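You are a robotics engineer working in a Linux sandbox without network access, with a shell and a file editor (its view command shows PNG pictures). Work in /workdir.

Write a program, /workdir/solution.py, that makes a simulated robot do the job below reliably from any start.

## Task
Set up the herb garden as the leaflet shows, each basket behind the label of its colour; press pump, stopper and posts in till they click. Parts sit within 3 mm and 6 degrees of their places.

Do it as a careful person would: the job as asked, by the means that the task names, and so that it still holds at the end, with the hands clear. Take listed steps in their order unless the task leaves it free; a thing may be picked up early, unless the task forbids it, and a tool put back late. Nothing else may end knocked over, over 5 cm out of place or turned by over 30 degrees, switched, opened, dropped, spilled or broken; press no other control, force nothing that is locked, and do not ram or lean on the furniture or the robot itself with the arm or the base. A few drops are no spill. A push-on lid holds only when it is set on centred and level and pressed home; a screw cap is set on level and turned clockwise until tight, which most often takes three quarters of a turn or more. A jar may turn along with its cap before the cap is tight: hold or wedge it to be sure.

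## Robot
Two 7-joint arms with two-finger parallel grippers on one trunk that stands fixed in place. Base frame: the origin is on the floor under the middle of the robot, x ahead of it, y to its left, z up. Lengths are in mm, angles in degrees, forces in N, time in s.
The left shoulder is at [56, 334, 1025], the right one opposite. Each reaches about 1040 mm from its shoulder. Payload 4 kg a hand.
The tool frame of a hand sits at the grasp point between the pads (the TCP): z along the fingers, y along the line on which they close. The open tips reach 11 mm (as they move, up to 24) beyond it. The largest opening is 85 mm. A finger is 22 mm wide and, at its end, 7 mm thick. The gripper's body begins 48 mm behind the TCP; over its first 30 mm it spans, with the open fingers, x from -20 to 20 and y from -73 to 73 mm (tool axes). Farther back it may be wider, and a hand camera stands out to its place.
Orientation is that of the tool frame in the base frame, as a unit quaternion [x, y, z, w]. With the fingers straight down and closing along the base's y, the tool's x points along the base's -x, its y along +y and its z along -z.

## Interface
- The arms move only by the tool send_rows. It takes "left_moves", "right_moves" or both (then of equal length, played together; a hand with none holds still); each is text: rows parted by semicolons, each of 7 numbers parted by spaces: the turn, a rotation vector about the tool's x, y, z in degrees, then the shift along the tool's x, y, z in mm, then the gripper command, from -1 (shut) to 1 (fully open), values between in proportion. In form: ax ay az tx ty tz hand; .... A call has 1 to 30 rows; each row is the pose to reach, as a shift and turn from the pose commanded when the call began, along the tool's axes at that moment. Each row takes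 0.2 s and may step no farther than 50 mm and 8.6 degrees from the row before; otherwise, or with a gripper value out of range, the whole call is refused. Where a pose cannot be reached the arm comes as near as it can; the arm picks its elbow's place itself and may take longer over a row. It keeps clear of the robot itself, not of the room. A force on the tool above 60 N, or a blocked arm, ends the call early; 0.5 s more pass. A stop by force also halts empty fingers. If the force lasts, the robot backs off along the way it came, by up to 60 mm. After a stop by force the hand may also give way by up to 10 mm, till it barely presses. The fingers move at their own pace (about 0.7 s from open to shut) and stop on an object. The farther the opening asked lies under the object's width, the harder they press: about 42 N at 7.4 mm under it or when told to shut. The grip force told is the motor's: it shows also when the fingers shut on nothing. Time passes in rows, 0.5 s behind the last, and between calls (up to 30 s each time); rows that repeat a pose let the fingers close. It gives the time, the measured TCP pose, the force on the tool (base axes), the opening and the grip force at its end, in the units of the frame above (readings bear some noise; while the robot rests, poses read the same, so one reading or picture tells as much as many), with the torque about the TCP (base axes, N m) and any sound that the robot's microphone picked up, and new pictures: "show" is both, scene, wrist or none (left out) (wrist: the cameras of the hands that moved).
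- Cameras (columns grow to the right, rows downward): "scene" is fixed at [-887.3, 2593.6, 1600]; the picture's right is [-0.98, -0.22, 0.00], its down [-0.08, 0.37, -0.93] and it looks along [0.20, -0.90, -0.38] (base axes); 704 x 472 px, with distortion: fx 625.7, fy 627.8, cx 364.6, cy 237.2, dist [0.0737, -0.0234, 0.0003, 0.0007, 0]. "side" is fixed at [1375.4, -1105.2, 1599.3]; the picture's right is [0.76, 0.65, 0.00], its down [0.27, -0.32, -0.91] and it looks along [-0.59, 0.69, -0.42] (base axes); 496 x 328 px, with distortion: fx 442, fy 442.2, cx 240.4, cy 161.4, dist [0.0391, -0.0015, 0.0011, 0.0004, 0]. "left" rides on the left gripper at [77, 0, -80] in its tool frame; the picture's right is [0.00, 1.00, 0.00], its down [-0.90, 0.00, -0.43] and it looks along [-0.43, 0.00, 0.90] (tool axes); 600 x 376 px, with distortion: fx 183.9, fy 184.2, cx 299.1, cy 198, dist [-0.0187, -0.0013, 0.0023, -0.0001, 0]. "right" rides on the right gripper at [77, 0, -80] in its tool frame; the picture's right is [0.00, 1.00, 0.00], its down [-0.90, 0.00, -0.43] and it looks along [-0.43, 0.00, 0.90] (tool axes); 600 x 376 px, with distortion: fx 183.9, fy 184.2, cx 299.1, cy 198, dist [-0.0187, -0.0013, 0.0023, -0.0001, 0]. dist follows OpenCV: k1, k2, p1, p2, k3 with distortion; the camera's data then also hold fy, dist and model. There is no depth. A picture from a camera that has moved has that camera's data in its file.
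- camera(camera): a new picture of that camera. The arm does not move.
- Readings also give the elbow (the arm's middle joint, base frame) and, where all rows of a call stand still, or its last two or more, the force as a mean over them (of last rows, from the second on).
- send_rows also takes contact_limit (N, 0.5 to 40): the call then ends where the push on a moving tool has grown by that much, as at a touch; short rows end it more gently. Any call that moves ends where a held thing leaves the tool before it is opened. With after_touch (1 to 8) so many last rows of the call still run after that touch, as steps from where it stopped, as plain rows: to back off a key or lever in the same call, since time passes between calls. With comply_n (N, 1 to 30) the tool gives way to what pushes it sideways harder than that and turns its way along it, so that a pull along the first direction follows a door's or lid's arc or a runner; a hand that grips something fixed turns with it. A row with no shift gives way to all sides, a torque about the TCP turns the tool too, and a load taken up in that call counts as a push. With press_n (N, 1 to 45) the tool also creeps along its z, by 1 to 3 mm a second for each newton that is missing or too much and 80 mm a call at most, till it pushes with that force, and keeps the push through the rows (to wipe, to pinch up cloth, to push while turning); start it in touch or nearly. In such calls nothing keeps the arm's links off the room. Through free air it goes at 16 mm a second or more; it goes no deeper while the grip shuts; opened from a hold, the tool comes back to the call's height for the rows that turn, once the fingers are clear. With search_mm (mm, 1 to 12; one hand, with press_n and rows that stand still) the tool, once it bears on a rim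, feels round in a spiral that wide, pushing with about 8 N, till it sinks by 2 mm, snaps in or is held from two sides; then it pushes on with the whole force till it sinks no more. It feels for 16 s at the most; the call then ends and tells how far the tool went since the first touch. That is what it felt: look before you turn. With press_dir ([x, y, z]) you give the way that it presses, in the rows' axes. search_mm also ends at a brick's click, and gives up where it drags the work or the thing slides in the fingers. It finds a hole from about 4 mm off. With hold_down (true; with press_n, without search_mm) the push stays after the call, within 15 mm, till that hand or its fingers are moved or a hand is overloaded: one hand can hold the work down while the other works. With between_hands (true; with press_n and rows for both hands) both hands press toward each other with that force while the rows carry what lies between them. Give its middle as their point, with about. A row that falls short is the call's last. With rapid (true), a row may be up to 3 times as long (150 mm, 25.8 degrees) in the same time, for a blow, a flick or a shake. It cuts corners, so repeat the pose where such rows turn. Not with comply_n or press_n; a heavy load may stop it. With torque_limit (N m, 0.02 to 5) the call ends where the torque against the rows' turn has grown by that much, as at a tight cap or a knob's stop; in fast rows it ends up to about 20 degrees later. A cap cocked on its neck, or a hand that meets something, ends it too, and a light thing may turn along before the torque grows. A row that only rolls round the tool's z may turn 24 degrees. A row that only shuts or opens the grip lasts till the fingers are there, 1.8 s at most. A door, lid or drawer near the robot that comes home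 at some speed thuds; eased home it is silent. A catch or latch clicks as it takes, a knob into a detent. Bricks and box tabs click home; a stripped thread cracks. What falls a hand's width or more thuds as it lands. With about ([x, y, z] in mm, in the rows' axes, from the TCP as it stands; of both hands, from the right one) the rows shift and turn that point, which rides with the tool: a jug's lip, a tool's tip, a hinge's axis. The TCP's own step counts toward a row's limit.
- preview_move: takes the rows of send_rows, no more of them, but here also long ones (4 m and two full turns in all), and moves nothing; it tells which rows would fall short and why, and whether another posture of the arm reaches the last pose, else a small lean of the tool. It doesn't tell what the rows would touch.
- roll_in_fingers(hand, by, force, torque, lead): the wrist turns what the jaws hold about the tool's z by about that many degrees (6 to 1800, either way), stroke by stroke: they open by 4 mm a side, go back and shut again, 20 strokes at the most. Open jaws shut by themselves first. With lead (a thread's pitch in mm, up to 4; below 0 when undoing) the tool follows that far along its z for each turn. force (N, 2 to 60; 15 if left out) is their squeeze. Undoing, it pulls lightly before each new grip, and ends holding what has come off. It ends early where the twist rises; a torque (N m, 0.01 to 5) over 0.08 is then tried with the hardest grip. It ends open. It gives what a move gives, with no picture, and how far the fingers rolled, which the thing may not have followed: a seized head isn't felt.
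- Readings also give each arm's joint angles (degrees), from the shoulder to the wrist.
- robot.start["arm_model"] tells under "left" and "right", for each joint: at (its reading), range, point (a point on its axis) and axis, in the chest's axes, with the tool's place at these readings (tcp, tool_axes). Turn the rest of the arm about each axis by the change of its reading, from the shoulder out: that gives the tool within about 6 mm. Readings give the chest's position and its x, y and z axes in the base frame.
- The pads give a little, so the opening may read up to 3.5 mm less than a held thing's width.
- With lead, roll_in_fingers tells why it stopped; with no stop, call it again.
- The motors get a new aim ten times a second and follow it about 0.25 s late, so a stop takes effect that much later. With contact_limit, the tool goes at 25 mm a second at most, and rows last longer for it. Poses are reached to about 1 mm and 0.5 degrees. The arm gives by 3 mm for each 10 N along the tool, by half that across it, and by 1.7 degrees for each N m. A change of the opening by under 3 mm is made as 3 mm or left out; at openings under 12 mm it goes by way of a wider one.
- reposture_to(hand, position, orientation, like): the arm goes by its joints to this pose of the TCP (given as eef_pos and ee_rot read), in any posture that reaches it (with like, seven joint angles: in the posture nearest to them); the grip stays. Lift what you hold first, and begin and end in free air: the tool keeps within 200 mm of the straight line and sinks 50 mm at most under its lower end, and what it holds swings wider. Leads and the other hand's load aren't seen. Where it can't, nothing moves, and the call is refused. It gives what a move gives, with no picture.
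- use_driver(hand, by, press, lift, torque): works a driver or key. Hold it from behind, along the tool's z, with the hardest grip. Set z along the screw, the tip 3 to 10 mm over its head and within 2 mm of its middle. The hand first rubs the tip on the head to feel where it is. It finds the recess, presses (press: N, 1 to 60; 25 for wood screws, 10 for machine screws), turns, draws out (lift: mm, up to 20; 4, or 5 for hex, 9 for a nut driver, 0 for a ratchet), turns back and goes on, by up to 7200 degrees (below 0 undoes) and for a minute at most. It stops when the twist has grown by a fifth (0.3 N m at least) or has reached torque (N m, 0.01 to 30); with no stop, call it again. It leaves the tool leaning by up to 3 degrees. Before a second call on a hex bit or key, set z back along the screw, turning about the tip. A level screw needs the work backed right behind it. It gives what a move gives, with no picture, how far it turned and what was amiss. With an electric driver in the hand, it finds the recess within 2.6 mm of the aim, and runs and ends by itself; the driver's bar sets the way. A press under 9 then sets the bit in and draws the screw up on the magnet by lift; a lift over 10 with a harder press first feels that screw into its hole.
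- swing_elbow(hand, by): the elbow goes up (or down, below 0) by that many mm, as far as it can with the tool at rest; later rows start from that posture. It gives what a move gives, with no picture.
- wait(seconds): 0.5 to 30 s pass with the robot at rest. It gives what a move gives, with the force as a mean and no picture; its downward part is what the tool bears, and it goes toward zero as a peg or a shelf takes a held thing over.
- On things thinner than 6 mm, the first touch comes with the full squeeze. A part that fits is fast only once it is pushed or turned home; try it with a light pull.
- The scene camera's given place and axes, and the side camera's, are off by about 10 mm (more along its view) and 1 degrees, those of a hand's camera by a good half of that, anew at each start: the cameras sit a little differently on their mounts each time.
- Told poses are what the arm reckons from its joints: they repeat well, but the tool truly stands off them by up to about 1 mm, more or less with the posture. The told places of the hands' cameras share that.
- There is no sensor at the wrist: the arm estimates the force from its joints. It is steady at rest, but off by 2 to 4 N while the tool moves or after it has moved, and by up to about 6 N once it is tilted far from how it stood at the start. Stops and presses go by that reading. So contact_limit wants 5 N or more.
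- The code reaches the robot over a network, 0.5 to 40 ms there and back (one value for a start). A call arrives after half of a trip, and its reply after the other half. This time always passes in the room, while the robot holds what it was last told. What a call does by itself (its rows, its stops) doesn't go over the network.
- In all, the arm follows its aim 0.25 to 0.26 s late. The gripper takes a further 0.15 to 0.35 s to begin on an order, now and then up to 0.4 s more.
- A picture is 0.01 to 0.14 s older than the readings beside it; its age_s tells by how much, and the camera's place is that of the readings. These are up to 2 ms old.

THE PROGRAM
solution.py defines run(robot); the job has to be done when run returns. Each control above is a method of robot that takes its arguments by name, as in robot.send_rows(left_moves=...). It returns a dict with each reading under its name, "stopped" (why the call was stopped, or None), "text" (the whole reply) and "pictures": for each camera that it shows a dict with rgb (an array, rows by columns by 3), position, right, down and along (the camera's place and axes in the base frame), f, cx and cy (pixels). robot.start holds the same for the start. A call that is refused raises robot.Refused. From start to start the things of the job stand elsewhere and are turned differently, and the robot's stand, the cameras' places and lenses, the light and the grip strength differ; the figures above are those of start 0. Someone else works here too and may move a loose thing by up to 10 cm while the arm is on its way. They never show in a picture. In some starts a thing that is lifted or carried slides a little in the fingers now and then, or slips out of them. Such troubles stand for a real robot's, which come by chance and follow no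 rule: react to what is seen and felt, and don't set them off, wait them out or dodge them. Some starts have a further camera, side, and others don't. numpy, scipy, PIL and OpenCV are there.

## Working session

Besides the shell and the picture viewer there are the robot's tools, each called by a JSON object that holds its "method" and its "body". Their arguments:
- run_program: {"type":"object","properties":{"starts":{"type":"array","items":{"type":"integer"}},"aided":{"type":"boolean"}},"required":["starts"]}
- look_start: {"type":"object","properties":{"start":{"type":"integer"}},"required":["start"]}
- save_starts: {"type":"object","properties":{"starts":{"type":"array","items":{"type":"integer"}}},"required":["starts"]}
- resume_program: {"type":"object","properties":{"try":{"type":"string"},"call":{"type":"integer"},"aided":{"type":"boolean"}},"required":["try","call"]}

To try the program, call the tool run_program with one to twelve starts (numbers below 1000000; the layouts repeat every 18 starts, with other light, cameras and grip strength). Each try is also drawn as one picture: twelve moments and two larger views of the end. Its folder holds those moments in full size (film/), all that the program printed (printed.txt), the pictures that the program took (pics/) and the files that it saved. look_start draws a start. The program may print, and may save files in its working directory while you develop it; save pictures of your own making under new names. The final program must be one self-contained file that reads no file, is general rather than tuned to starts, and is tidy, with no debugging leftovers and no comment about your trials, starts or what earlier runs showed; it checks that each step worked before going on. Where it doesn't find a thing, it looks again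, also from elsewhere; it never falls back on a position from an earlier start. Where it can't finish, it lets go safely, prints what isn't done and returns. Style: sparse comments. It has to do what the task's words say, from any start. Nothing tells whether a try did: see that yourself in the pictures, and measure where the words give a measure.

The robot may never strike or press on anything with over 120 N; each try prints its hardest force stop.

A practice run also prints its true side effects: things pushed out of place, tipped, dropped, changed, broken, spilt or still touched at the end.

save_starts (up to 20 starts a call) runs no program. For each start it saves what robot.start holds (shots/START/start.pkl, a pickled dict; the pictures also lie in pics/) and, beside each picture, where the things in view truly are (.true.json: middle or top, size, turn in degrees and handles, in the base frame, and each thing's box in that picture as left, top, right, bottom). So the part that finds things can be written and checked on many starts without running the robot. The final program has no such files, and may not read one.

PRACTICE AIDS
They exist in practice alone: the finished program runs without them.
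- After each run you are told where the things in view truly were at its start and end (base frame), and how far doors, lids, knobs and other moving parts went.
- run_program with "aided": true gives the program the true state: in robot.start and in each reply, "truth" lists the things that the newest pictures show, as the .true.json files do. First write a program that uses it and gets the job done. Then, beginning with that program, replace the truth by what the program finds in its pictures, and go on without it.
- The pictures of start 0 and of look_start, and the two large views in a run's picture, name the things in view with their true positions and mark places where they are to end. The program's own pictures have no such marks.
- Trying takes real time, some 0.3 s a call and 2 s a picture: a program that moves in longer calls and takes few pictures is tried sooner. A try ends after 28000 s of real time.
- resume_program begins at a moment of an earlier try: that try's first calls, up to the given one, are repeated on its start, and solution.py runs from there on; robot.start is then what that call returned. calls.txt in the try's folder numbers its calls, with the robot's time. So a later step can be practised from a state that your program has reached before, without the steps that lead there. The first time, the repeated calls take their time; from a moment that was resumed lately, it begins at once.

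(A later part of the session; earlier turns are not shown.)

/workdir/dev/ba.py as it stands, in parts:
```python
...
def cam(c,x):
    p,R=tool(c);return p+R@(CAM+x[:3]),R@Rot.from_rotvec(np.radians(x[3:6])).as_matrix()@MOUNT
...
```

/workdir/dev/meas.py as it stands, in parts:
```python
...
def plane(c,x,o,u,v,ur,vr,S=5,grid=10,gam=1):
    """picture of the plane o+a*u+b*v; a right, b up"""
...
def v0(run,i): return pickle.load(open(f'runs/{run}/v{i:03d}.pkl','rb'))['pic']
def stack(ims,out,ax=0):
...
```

View /workdir/tmp/a.png

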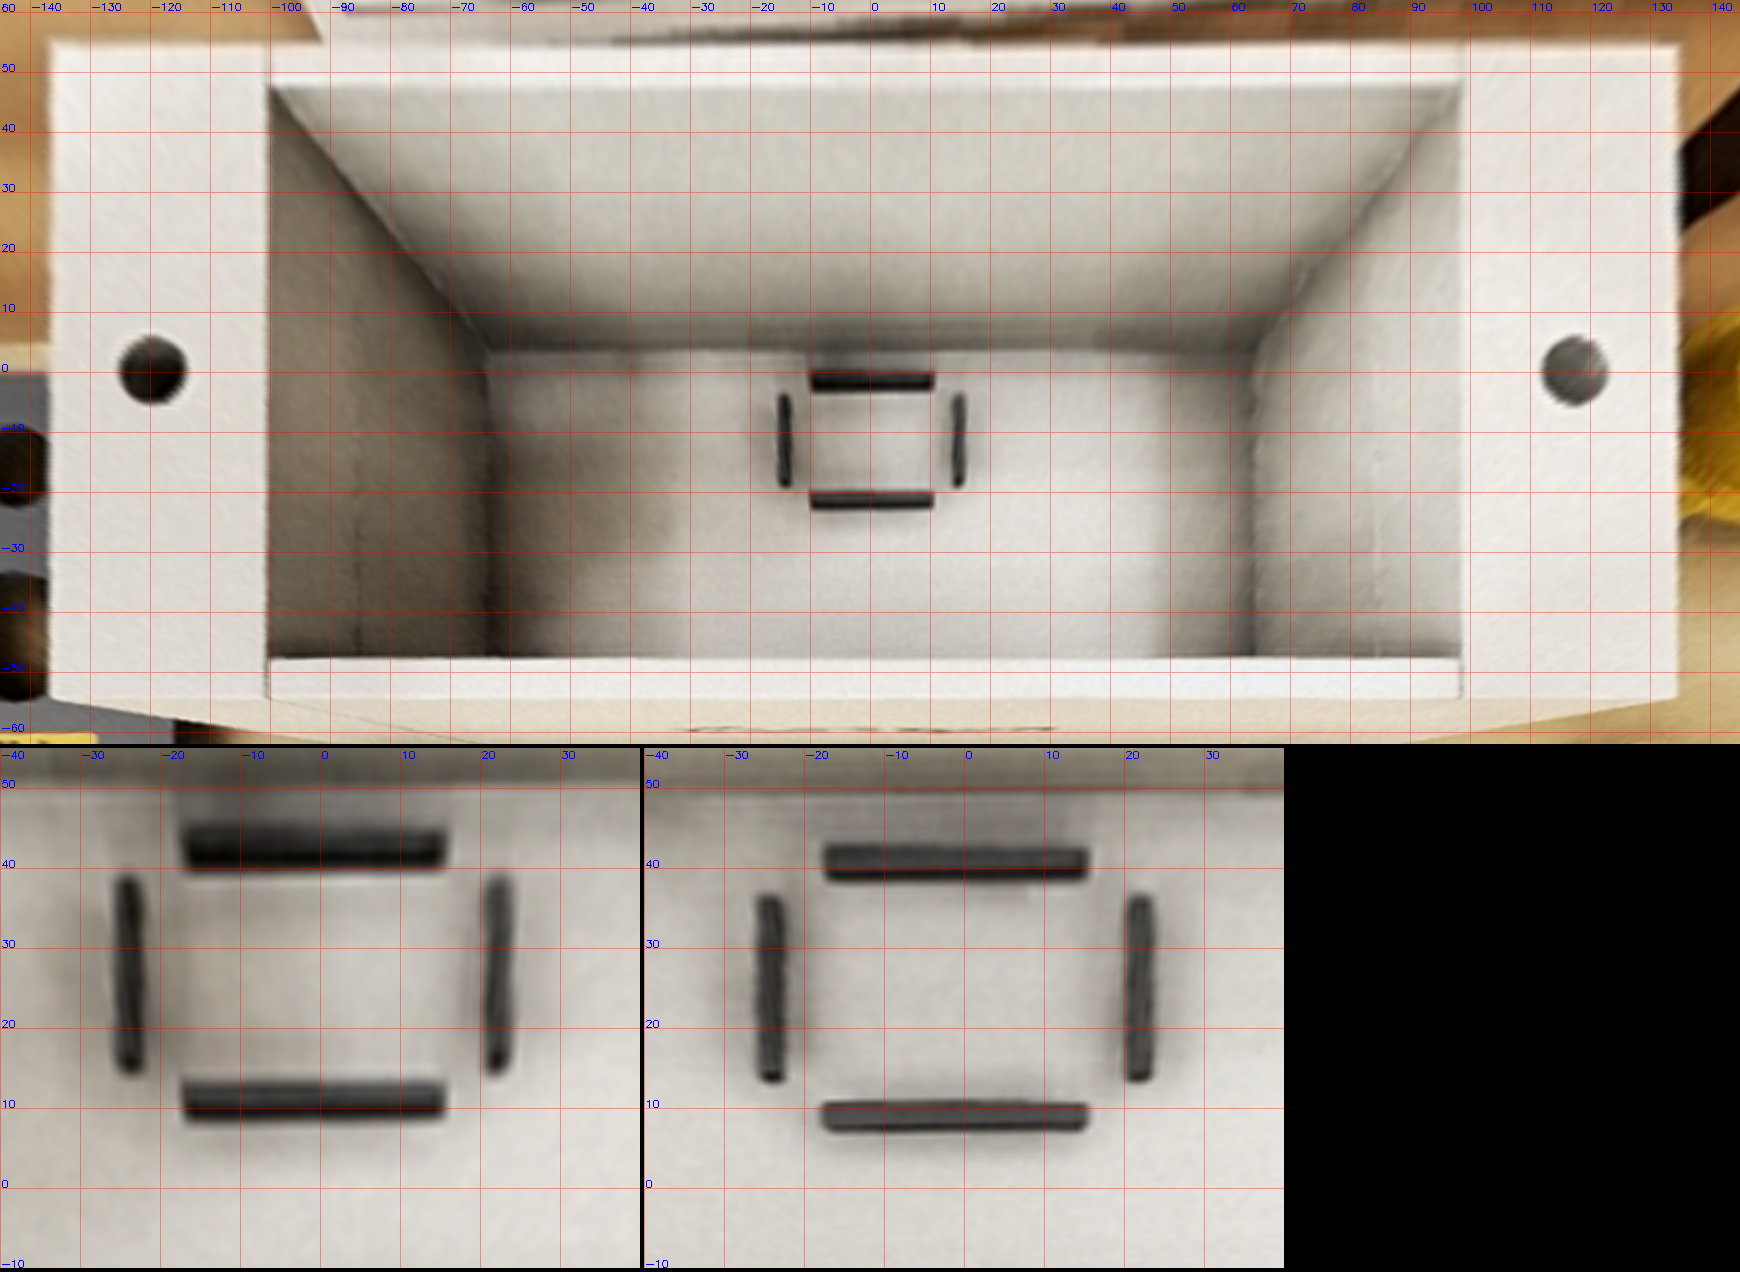

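```bash
cd /workdir; python3 -c "
import sys;sys.path.insert(0,'dev')
from meas import *
x=CAL[0,'left'];U=[0,-1,0];Vv=[1,0,0]
a=plane(v0('002_start0',9),x,[740,416,741],U,Vv,(-110,110),(-60,60),4)
b=plane(v0('002_start0',8),x,[740,416,741],U,Vv,(-110,110),(-60,60),4)
t=np.radians(9);c=plane(v0('002_start0',11),x,[537,252,748],[np.sin(t),-np.cos(t),0],[np.cos(t),np.sin(t),0],(-145,145),(-28,28),6)
cr=lambda v,x0,y0,w,h,S:cv2.resize(((v['rgb'][::-1,::-1][y0:y0+h,x0:x0+w]/255)**.7*255).astype(np.uint8),None,fx=S,fy=S,interpolation=cv2.INTER_CUBIC)
d=stack([cr(v0('002_start0',10),50,130,80,70,5),cr(v0('002_start0',9),475,275,115,90,4),cr(v0('002_start0',10),260,150,80,70,5),cr(v0('002_start0',10),40,65,230,85,2)],None,1)
stack([stack([a,b],None,1),c,d],'tmp/a.png')
"
```

```text
(no output)
```

View /workdir/tmp/a.png

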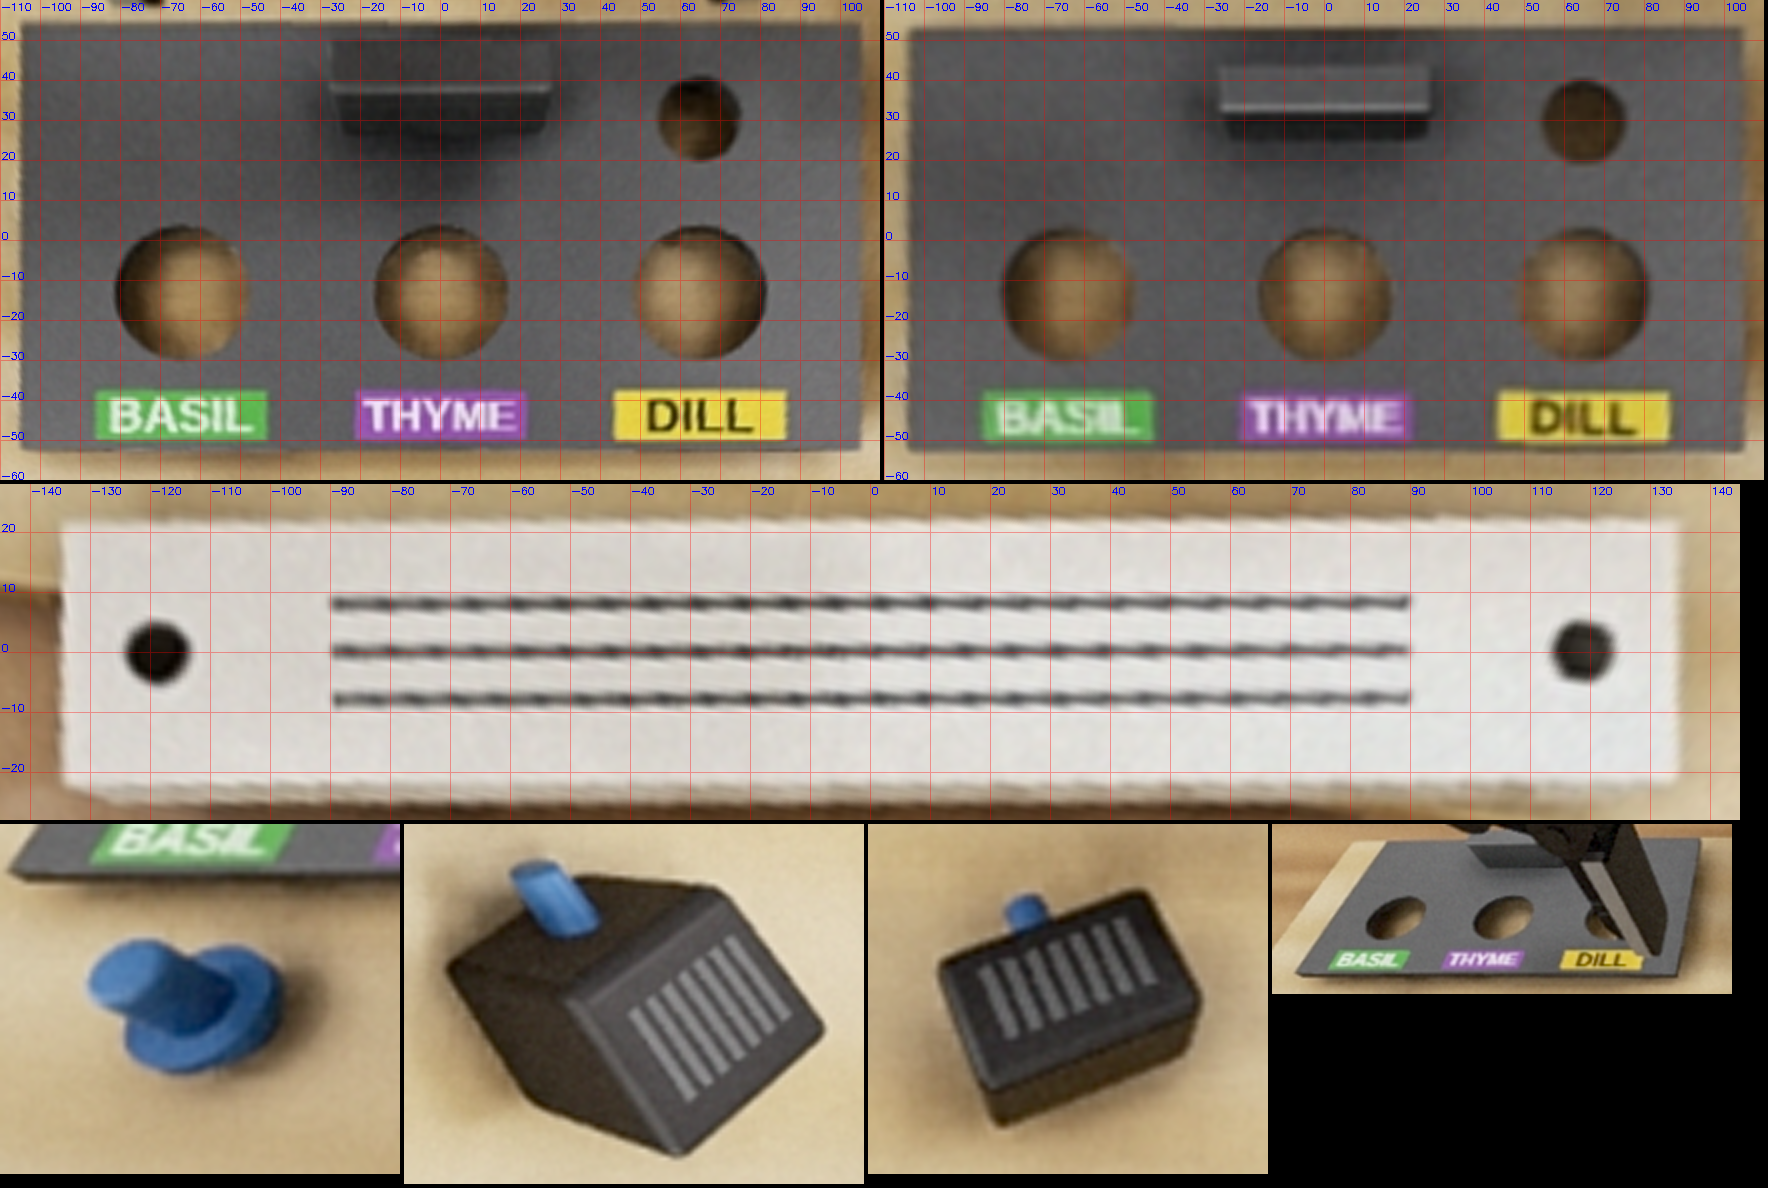

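```bash
cd /workdir; ls runs/003_start0/v0*.pkl | tail -1; python3 -c "
import sys;sys.path.insert(0,'dev')
from meas import *
def side(c,x,p,ur,vr,S,gam=.8):
    C,R=cam(c,x);d=np.array(p)-C;d[2]=0;d/=np.linalg.norm(d);print(np.degrees(np.arctan2(C[2]-p[2]-vr[1]/2,np.linalg.norm((C-p)[:2]))).round())
    return plane(c,x,p,[d[1],-d[0],0],[0,0,1],ur,vr,S,10,gam)
x=CAL[0,'right'];c=v0('003_start0',17);c2=v0('003_start0',18)
a=side(c,x,[773,-116,732],(-28,28),(-6,58),8);b=side(c,x,[673,-85,732],(-20,20),(-8,56),8,.5);d=side(c2,x,[638,-256,732],(-30,30),(-16,48),8)
e=side(c2,x,[683,-266,732],(-20,20),(-10,145),5);f=side(v0('003_start0',20),x,[758,-266,732],(-20,20),(-10,145),5)
g=side(v0('002_start0',10),CAL[0,'left'],[656,461,732],(-20,20),(-10,32),8)
h=side(c,x,[683,-193,732],(-20,20),(-10,32),8);i=side(v0('003_start0',20),x,[639,-320,720],(-30,30),(-20,48),5)
stack([stack([stack([a,b,d],None,1),stack([g,h,i],None,1)],None),e,f],'tmp/a.png',1)
"
```

```text
runs/003_start0/v020.pkl
13.0
23.0
32.0
10.0
25.0
33.0
22.0
50.0
```

View /workdir/tmp/a.png

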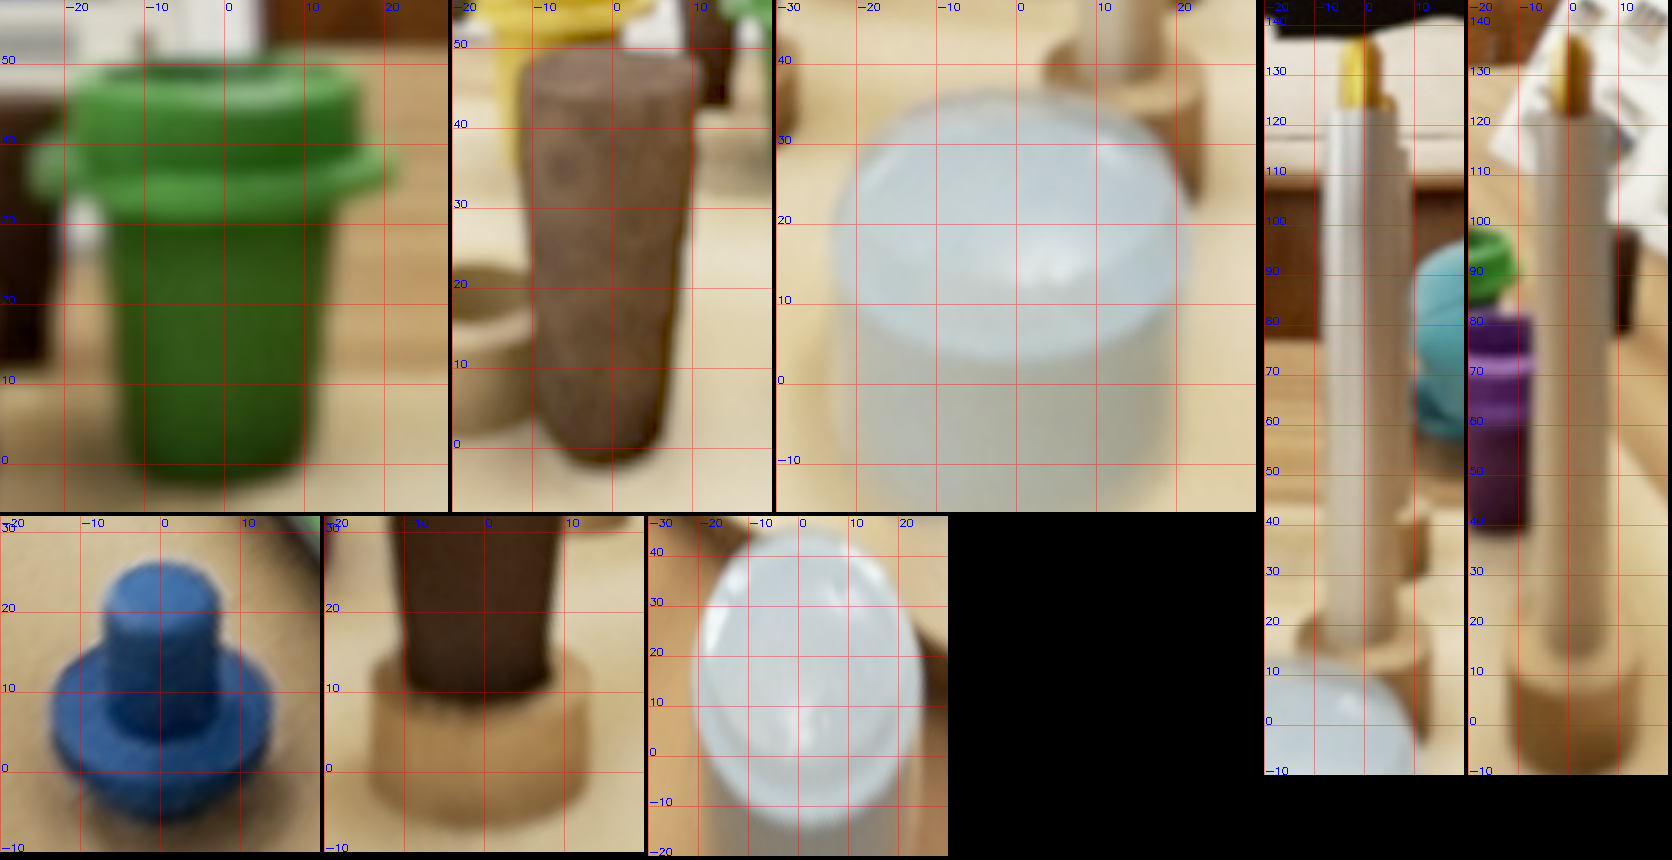

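```bash
cd /workdir; ls; cat dev/base1.py; cat dev/cu.py
```

```text
dev
pics
runs
shots
solution.py
start0
tmp
import numpy as np, pickle, time
from scipy.spatial.transform import Rotation as Rot
VERB=0
FLIP=np.diag([1.,-1,-1])
def Rz(a): return Rot.from_euler('z',a,degrees=True).as_matrix()
def Ry(a): return Rot.from_euler('y',a,degrees=True).as_matrix()
def Rx(a): return Rot.from_euler('x',a,degrees=True).as_matrix()
def ori(yaw,tilt): return Rz(yaw)@Ry(-tilt)@FLIP
class Bot:
    def __init__(s,robot):
        s.r=robot; s.last=robot.start; s.g={'left':1,'right':1}; s.n=0; s.views=[]
    def pose(s,h):
        return np.array(s.last[h+'_eef_pos'],float),Rot.from_quat(s.last[h+'_ee_rot']).as_matrix()
    def rows(s,h,p,R,step=45):
        p0,R0=s.pose(h)
        d=R0.T@(np.array(p,float)-p0); rv=np.degrees(Rot.from_matrix(R0.T@R).as_rotvec())
        n=int(max(np.linalg.norm(d)/step,np.linalg.norm(rv)/8,1)+0.999)
        ks=[min(k,n) for k in range(1,n+3)]
        return [' '.join('%.3f'%v for v in [*(rv*k/n),*(d*k/n),s.g[h]]) for k in ks]
    def move(s,h,p,R,g=None,step=45,quiet=False,**kw):
        if g is not None: s.g[h]=g
        for _ in range(3):
            rows=s.rows(h,p,R,step)
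            s.last=s.r.send_rows(**{h+'_moves':';'.join(rows[:30])},**kw)
            if len(rows)<=30 or s.last['stopped']: break
        if VERB or s.last["stopped"]: s.tell(h,p,R)
    def tell(s,h,p,R):
        p1,R1=s.pose(h)
        print(h[0],np.round(p,1),'err',np.round(p1-p,1),round(np.degrees(Rot.from_matrix(R1.T@R).magnitude()),1),s.last['stopped'] or '',np.round(s.last[h+'_joint angles']).astype(int),'el',np.round(s.last[h+'_elbow']).astype(int),'F',s.last[h+'_wrist_force'],'w',s.last[h+'_gripper_width'])
    def flip(s):
        rows={}
        for h in('left','right'):
            q7=s.last[h+'_joint angles'][6]; m=s.r.start['arm_model'][h]
            sg=np.sign(np.dot(m['axis'][6],np.array(m['tool_axes'])[2]))
            a=-np.sign(q7)*sg*180
            rows[h+'_moves']=';'.join('0 0 %.2f 0 0 0 1'%(a*min(k,9)/9) for k in range(1,11))
        s.last=s.r.send_rows(**rows)
    def pic(s,h,tag=''):
        r=s.r.camera(camera=h); s.n+=1
        c=dict(r['pictures'][h]); c.update(pose=s.pose(h),truth=r.get('truth'),hand=h,tag=tag,width=s.last[h+'_gripper_width'],q=s.last[h+'_joint angles'])
        s.views.append(c); return c
    def save(s): pickle.dump(s.views,open('views.pkl','wb'))
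    def camat(s,h,c,yaw,tilt,tag=''):
        R=ori(yaw,tilt); s.move(h,np.array(c)-R@[77,0,-80],R); return s.pic(h,tag)
import numpy as np, cv2, json, pickle
from PIL import Image
def load(path):
    c=json.load(open(path+'.json')); c['rgb']=np.array(Image.open(path+'.png').convert('RGB')); return c
def KD(c): return np.array([[c['f'],0,c['cx']],[0,c['fy'],c['cy']],[0,0,1.]]),np.array(c['dist'],float)
def RC(c): return np.array([c['right'],c['down'],c['along']],float).T,np.array(c['position'],float)
def ray(c,uv):
    K,D=KD(c);R,C=RC(c)
    n=cv2.undistortPoints(np.array(uv,float).reshape(-1,1,2),K,D).reshape(-1,2)
    d=np.c_[n,np.ones(len(n))]@R.T
    return C,d/np.linalg.norm(d,axis=1)[:,None]
def tri(obs):
    A=np.zeros((3,3));b=np.zeros(3)
    for c,uv in obs:
        C,d=ray(c,uv);M=np.eye(3)-np.outer(d[0],d[0]);A+=M;b+=M@C
    return np.linalg.solve(A,b)
def onz(c,uv,z):
    C,d=ray(c,uv);return C+d*((z-C[2])/d[:,2])[:,None]
```

```bash
cd /workdir; cat dev/ba.py; cat dev/fing3.py; cat dev/meas.py; cat tmp/truth.py; cat solution.py | tail -60
```

```text
import sys;sys.path.insert(0,'dev')
from cu import *
from scipy.spatial.transform import Rotation as Rot
from scipy.optimize import least_squares
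import itertools
MOUNT=Rot.from_euler('xyz',[-25.5,0,90],degrees=True).as_matrix(); CAM=np.array([77.,0,-80])
def tool(c):
    R,C=RC(c);R=Rot.from_matrix(R).as_matrix();Rt=R@MOUNT.T;return C-Rt@CAM,Rt
def cam(c,x):
    p,R=tool(c);return p+R@(CAM+x[:3]),R@Rot.from_rotvec(np.radians(x[3:6])).as_matrix()@MOUNT
def feats(c):
    g=cv2.cvtColor(c['rgb'],cv2.COLOR_RGB2GRAY)
    m=np.full(g.shape,255,np.uint8);m[225:]=0
    k,d=cv2.SIFT_create(contrastThreshold=0.015,enable_precise_upscale=True).detectAndCompute(g,m)
    d=np.sqrt(d/d.sum(1,keepdims=True))
    uv=np.array([q.pt for q in k]);K,D=KD(c)
    n=cv2.undistortPoints(uv.reshape(-1,1,2),K,D).reshape(-1,2);n=np.c_[n,np.ones(len(n))]
    return n,d,np.array([q.size for q in k])
def calib(vs,verbose=False):
    F=[feats(c) for c in vs];pairs=[]
    for i,j in itertools.combinations(range(len(vs)),2):
        S=F[i][1]@F[j][1].T;o=np.argsort(-S,1);a=np.arange(len(S))
        d1=np.sqrt(np.maximum(2-2*S[a,o[:,0]],0));d2=np.sqrt(2-2*S[a,o[:,1]])
        ok=(d1<0.8*d2)&(S.argmax(0)[o[:,0]]==a)&(F[i][2]<12)
        pairs.append((i,j,F[i][0][ok],F[j][0][o[ok,0]]))
    def res(x):
        cs=[cam(c,x) for c in vs];out=[]
        for i,j,a,b in pairs:
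            t=cs[j][0]-cs[i][0];da=a@cs[i][1].T;db=b@cs[j][1].T
            na=np.cross(t,da);nb=np.cross(t,db)
            e=(na*db).sum(1);ga=(nb@cs[i][1])[:,:2];gb=(na@cs[j][1])[:,:2]
            out.append(184*e/np.sqrt((ga**2).sum(1)+(gb**2).sum(1)))
        return np.concatenate(out)
    x=np.zeros(6)
    for s in(3,1,0.3):
        r=least_squares(res,x,loss='cauchy',f_scale=s);x=r.x
    e=res(x);inl=abs(e)<0.8
    cov=np.linalg.inv(r.jac.T@r.jac)*0.3**2
    return x,inl.sum(),np.median(abs(e[inl])),np.sqrt(np.diag(cov))
if __name__=='__main__':
    out={}
    for s in(0,1,3,4,7,8,11,13,15,17):
        V=pickle.load(open(f'runs/009_start{s}/views.pkl','rb'))
        for h in('left','right'):
            x,n,m,sd=calib([c for c in V if c['hand']==h]);out[s,h]=x
            print(s,h,x.round(2),n,round(m,2),sd.round(2))
    pickle.dump(out,open('tmp/ba.pkl','wb'))
    print(np.mean(list(out.values()),0).round(2),np.std(list(out.values()),0).round(2))
import sys;sys.path.insert(0,'dev')
from fing import *
np.set_printoptions(suppress=True,linewidth=170)
Ls,X,keys=pickle.load(open('tmp/fing.pkl','rb'))
# straight Gauss-Newton on lines with cameras fixed, then joint
def meas2(key,x,P,r):
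    uv=proj(x,P);d=np.gradient(uv,axis=0);d/=np.linalg.norm(d,axis=1)[:,None];n=np.c_[d[:,1],-d[:,0]]
    o=np.arange(-r-3,r+3.01,0.25);g=uv[:,None]+n[:,None]*o[None,:,None];offs=[];cs=[]
    for im in IM[key]:
        v=map_coordinates(im,[g[...,1],g[...,0]],order=1,mode='nearest');dv=gaussian_filter1d(v,3,axis=1,order=1)[:,12:-12]*4;oo=o[12:-12]
        k=np.clip(dv.argmax(1),1,len(oo)-2);a=np.arange(len(k));y0,y1,y2=dv[a,k-1],dv[a,k],dv[a,k+1]
        offs.append(oo[k]+0.25*np.clip(0.5*(y0-y2)/(y0-2*y1+y2-1e-9),-1,1));cs.append(y1)
    offs=np.array(offs);cs=np.array(cs);best=np.argsort(-cs,0)[:3]
    off=np.median(np.take_along_axis(offs,best,0),0);c=np.take_along_axis(cs,best,0)[1]
    ok=(c>12)&(uv[:,1]<373)&(uv[:,0]>2)&(uv[:,0]<597)
    return uv+n*off[:,None],n,c*ok,np.take_along_axis(offs,best,0).std(0)
X0=np.array([np.r_[BA[k],0] for k in keys])
Ls=np.array([[[11,-49,11],[11,-43.5,11]],[[8,-42.6,11],[-7,-42.6,11]],[[-11,-42.6,4],[-11,-42.6,-24]]]+list(Ls[3:]),float)
Ls[3:]=CAM+(Ls[3:]-CAM)*1.053
X=X0.copy()
for it in range(6):
    M=[[[meas2(k,X[i],pts(L,m),4 if it<3 else 1.5) for m in(0,1)] for L in Ls] for i,k in enumerate(keys)]
    Q,N,W,S=[np.array([[[m[j] for m in l] for l in k] for k in M]) for j in range(4)];W=W>0
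    L0=Ls.copy();T=L0[:,1]-L0[:,0];T/=np.linalg.norm(T,axis=1)[:,None]
    def res(v,parts=False):
        L=v[:Ls.size].reshape(Ls.shape);Xv=v[Ls.size:].reshape(X.shape)
        P=np.array([[pts(l,m) for m in(0,1)] for l in L])
        e=np.array([((proj(x,P)-Q[i])*N[i]).sum(-1)+x[6] for i,x in enumerate(Xv)])*W
        if parts: return e
        fl=(L[:,0,0]-L[:,1,0]);fl[1]=L[1,0,1]-L[1,1,1]
        return np.r_[e.ravel()/0.3,((Xv-X0)/[.6,.6,.6,.05,.05,.03,.3]).ravel(),((L-L0)*T[:,None]).sum(-1).ravel()*3,fl*30,(L[1:3,:,1]+42.6).ravel()*30,(L[1,0,2]-L[1,1,2])*30]
    v=np.r_[Ls.ravel(),X.ravel()]
    for _ in range(6):
        r0=res(v);J=np.array([(res(v+1e-4*np.eye(len(v))[j])-r0)/1e-4 for j in range(len(v))]).T
        w=np.ones(len(r0));w[:W.size]=1/(1+(r0[:W.size]/(3 if it<2 else 1))**2)
        v=v-np.linalg.solve((J.T*w)@J,(J.T*w)@r0)
    Ls=v[:Ls.size].reshape(Ls.shape);X=v[Ls.size:].reshape(X.shape);e=res(v,True)
    print(it,np.array([np.median(abs(e[:,j][W[:,j]])) for j in range(len(Ls))]).round(2),np.array([np.median(S[:,j][W[:,j]]) for j in range(len(Ls))]).round(2))
print(Ls.reshape(-1,6).round(2))
print((e.sum((0,3))/W.sum((0,3))).round(2).T)
P=np.array([[pts(l,m) for m in(0,1)] for l in Ls]);dd=[]
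for i,k in enumerate(keys):
    f=lambda x:((((proj(x,P)-Q[i])*N[i]).sum(-1)+x[6])*W[i]).ravel()
    r=least_squares(f,X[i],loss='cauchy',f_scale=.3)
    r2=least_squares(lambda y:f(np.r_[y[:3],X0[i,3:6],y[3]]),np.r_[X[i,:3],0],loss='cauchy',f_scale=.3)
    dd.append(np.r_[r.x-X0[i],r2.x[:3]-X0[i,:3]]);print(k,dd[-1].round(2))
print(np.mean(dd,0).round(2),np.std(dd,0).round(2));pickle.dump((Ls,X,keys),open('tmp/fing3.pkl','wb'))
import sys;sys.path.insert(0,'dev')
from ba import *
import glob
Ls,X,keys=pickle.load(open('tmp/fing3.pkl','rb'));CAL=dict(zip(keys,X))
def pr(c,x,P):
    C,R=cam(c,x);K,D=KD(c);q=(P-C)@R;a,b=q[...,0]/q[...,2],q[...,1]/q[...,2];r=a*a+b*b;k=1+D[0]*r+D[1]*r*r
    return np.stack([K[0,0]*(a*k+2*D[2]*a*b+D[3]*(r+2*a*a))+K[0,2],K[1,1]*(b*k+D[2]*(r+2*b*b)+2*D[3]*a*b)+K[1,2]],-1)
def plane(c,x,o,u,v,ur,vr,S=5,grid=10,gam=1):
    """picture of the plane o+a*u+b*v; a right, b up"""
    a=np.arange(ur[0],ur[1],1/S);b=np.arange(vr[1],vr[0],-1/S)
    P=np.array(o)+a[None,:,None]*np.array(u)+b[:,None,None]*np.array(v)
    uv=pr(c,x,P).astype(np.float32);im=cv2.remap(c['rgb'],uv[...,0],uv[...,1],cv2.INTER_CUBIC);im=((im/255)**gam*255).astype(np.uint8)
    ov=im.copy()
    for g in range(int(np.ceil(ur[0]/grid))*grid,int(ur[1]),grid):
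        i=int(round((g-ur[0])*S));cv2.line(ov,(i,0),(i,9999),(255,0,0));cv2.putText(im,str(g),(i+1,10),0,.35,(0,0,255));cv2.putText(ov,str(g),(i+1,10),0,.35,(0,0,255))
    for g in range(int(np.ceil(vr[0]/grid))*grid,int(vr[1]),grid):
        i=int(round((vr[1]-g)*S));cv2.line(ov,(0,i),(9999,i),(255,0,0));cv2.putText(im,str(g),(1,i-1),0,.35,(0,0,255));cv2.putText(ov,str(g),(1,i-1),0,.35,(0,0,255))
    return cv2.addWeighted(im,.65,ov,.35,0)
def v0(run,i): return pickle.load(open(f'runs/{run}/v{i:03d}.pkl','rb'))['pic']
def stack(ims,out,ax=0):
    if ax==0:
        w=max(i.shape[1] for i in ims);ims=[np.pad(i,((0,4),(0,w-i.shape[1]),(0,0))) for i in ims]
    else:
        w=max(i.shape[0] for i in ims);ims=[np.pad(i,((0,w-i.shape[0]),(0,4),(0,0))) for i in ims]
    im=np.concatenate(ims,ax)
    if out: Image.fromarray(im).save(out)
    return im
import json,glob,pickle
for s in range(18):
    th={}
    for f in glob.glob(f'shots/{s}/pics/*.true.json'):
        for t in json.load(open(f))['things']:
            th[(t['name'],tuple(t['centre']))]=t
    st=pickle.load(open(f'shots/{s}/start.pkl','rb'))
    print('start',s,st['left_eef_pos'],st['right_eef_pos'],st['chest position'],list(st['pictures']))
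    for k in sorted(th):
        t=th[k]; print('   ',t['name'].ljust(16),t['centre'],t['size'],'yaw',t['yaw'],'tilt',t['tilt'],t['foot_top_z'],{a:b for a,b in t.items() if a not in('name','centre','size','yaw','tilt','foot_top_z','box')} or '')
import numpy as np, pickle, time
from scipy.spatial.transform import Rotation as Rot
VERB=0
FLIP=np.diag([1.,-1,-1])
def Rz(a): return Rot.from_euler('z',a,degrees=True).as_matrix()
def Ry(a): return Rot.from_euler('y',a,degrees=True).as_matrix()
def Rx(a): return Rot.from_euler('x',a,degrees=True).as_matrix()
def ori(yaw,tilt): return Rz(yaw)@Ry(-tilt)@FLIP
class Bot:
    def __init__(s,robot):
        s.r=robot; s.last=robot.start; s.g={'left':1,'right':1}; s.n=0; s.views=[]
    def pose(s,h):
        return np.array(s.last[h+'_eef_pos'],float),Rot.from_quat(s.last[h+'_ee_rot']).as_matrix()
    def rows(s,h,p,R,step=45):
        p0,R0=s.pose(h)
        d=R0.T@(np.array(p,float)-p0); rv=np.degrees(Rot.from_matrix(R0.T@R).as_rotvec())
        n=int(max(np.linalg.norm(d)/step,np.linalg.norm(rv)/8,1)+0.999)
        ks=[min(k,n) for k in range(1,n+3)]
        return [' '.join('%.3f'%v for v in [*(rv*k/n),*(d*k/n),s.g[h]]) for k in ks]
    def move(s,h,p,R,g=None,step=45,quiet=False,**kw):
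        if g is not None: s.g[h]=g
        for _ in range(3):
            rows=s.rows(h,p,R,step)
            s.last=s.r.send_rows(**{h+'_moves':';'.join(rows[:30])},**kw)
            if len(rows)<=30 or s.last['stopped']: break
        if VERB or s.last["stopped"]: s.tell(h,p,R)
    def tell(s,h,p,R):
        p1,R1=s.pose(h)
        print(h[0],np.round(p,1),'err',np.round(p1-p,1),round(np.degrees(Rot.from_matrix(R1.T@R).magnitude()),1),s.last['stopped'] or '',np.round(s.last[h+'_joint angles']).astype(int),'el',np.round(s.last[h+'_elbow']).astype(int),'F',s.last[h+'_wrist_force'],'w',s.last[h+'_gripper_width'])
    def flip(s):
        rows={}
        for h in('left','right'):
            q7=s.last[h+'_joint angles'][6]; m=s.r.start['arm_model'][h]
            sg=np.sign(np.dot(m['axis'][6],np.array(m['tool_axes'])[2]))
            a=-np.sign(q7)*sg*180
            rows[h+'_moves']=';'.join('0 0 %.2f 0 0 0 1'%(a*min(k,9)/9) for k in range(1,11))
        s.last=s.r.send_rows(**rows)
    def pic(s,h,tag=''):
        r=s.r.camera(camera=h); s.n+=1
        c=dict(r['pictures'][h]); c.update(pose=s.pose(h),truth=r.get('truth'),hand=h,tag=tag,width=s.last[h+'_gripper_width'],q=s.last[h+'_joint angles'])
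        s.views.append(c); return c
    def save(s): pickle.dump(s.views,open('views.pkl','wb'))
    def camat(s,h,c,yaw,tilt,tag=''):
        R=ori(yaw,tilt); s.move(h,np.array(c)-R@[77,0,-80],R); return s.pic(h,tag)
def run(robot):
    b=Bot(robot); t0=time.time()
    b.flip()
    b.move('right',[450,-500,1050],ori(0,15))
    for h,sg in(('left',1),('right',-1)):
        for c,yaw,tilt in [([520,450,1060],0,32),([520,270,1060],0,32),([520,90,1060],0,32),([540,-60,1060],0,32),
             ([700,30,1060],30,30),([720,330,1060],-50,25),([600,420,1040],-70,45),([640,200,1060],-20,5)]:
            b.camat(h,[c[0],sg*c[1],c[2]],sg*yaw,tilt)
        if h=='left': b.move(h,[450,sg*550,1050],ori(0,15))
    b.save(); print('real',time.time()-t0)
```

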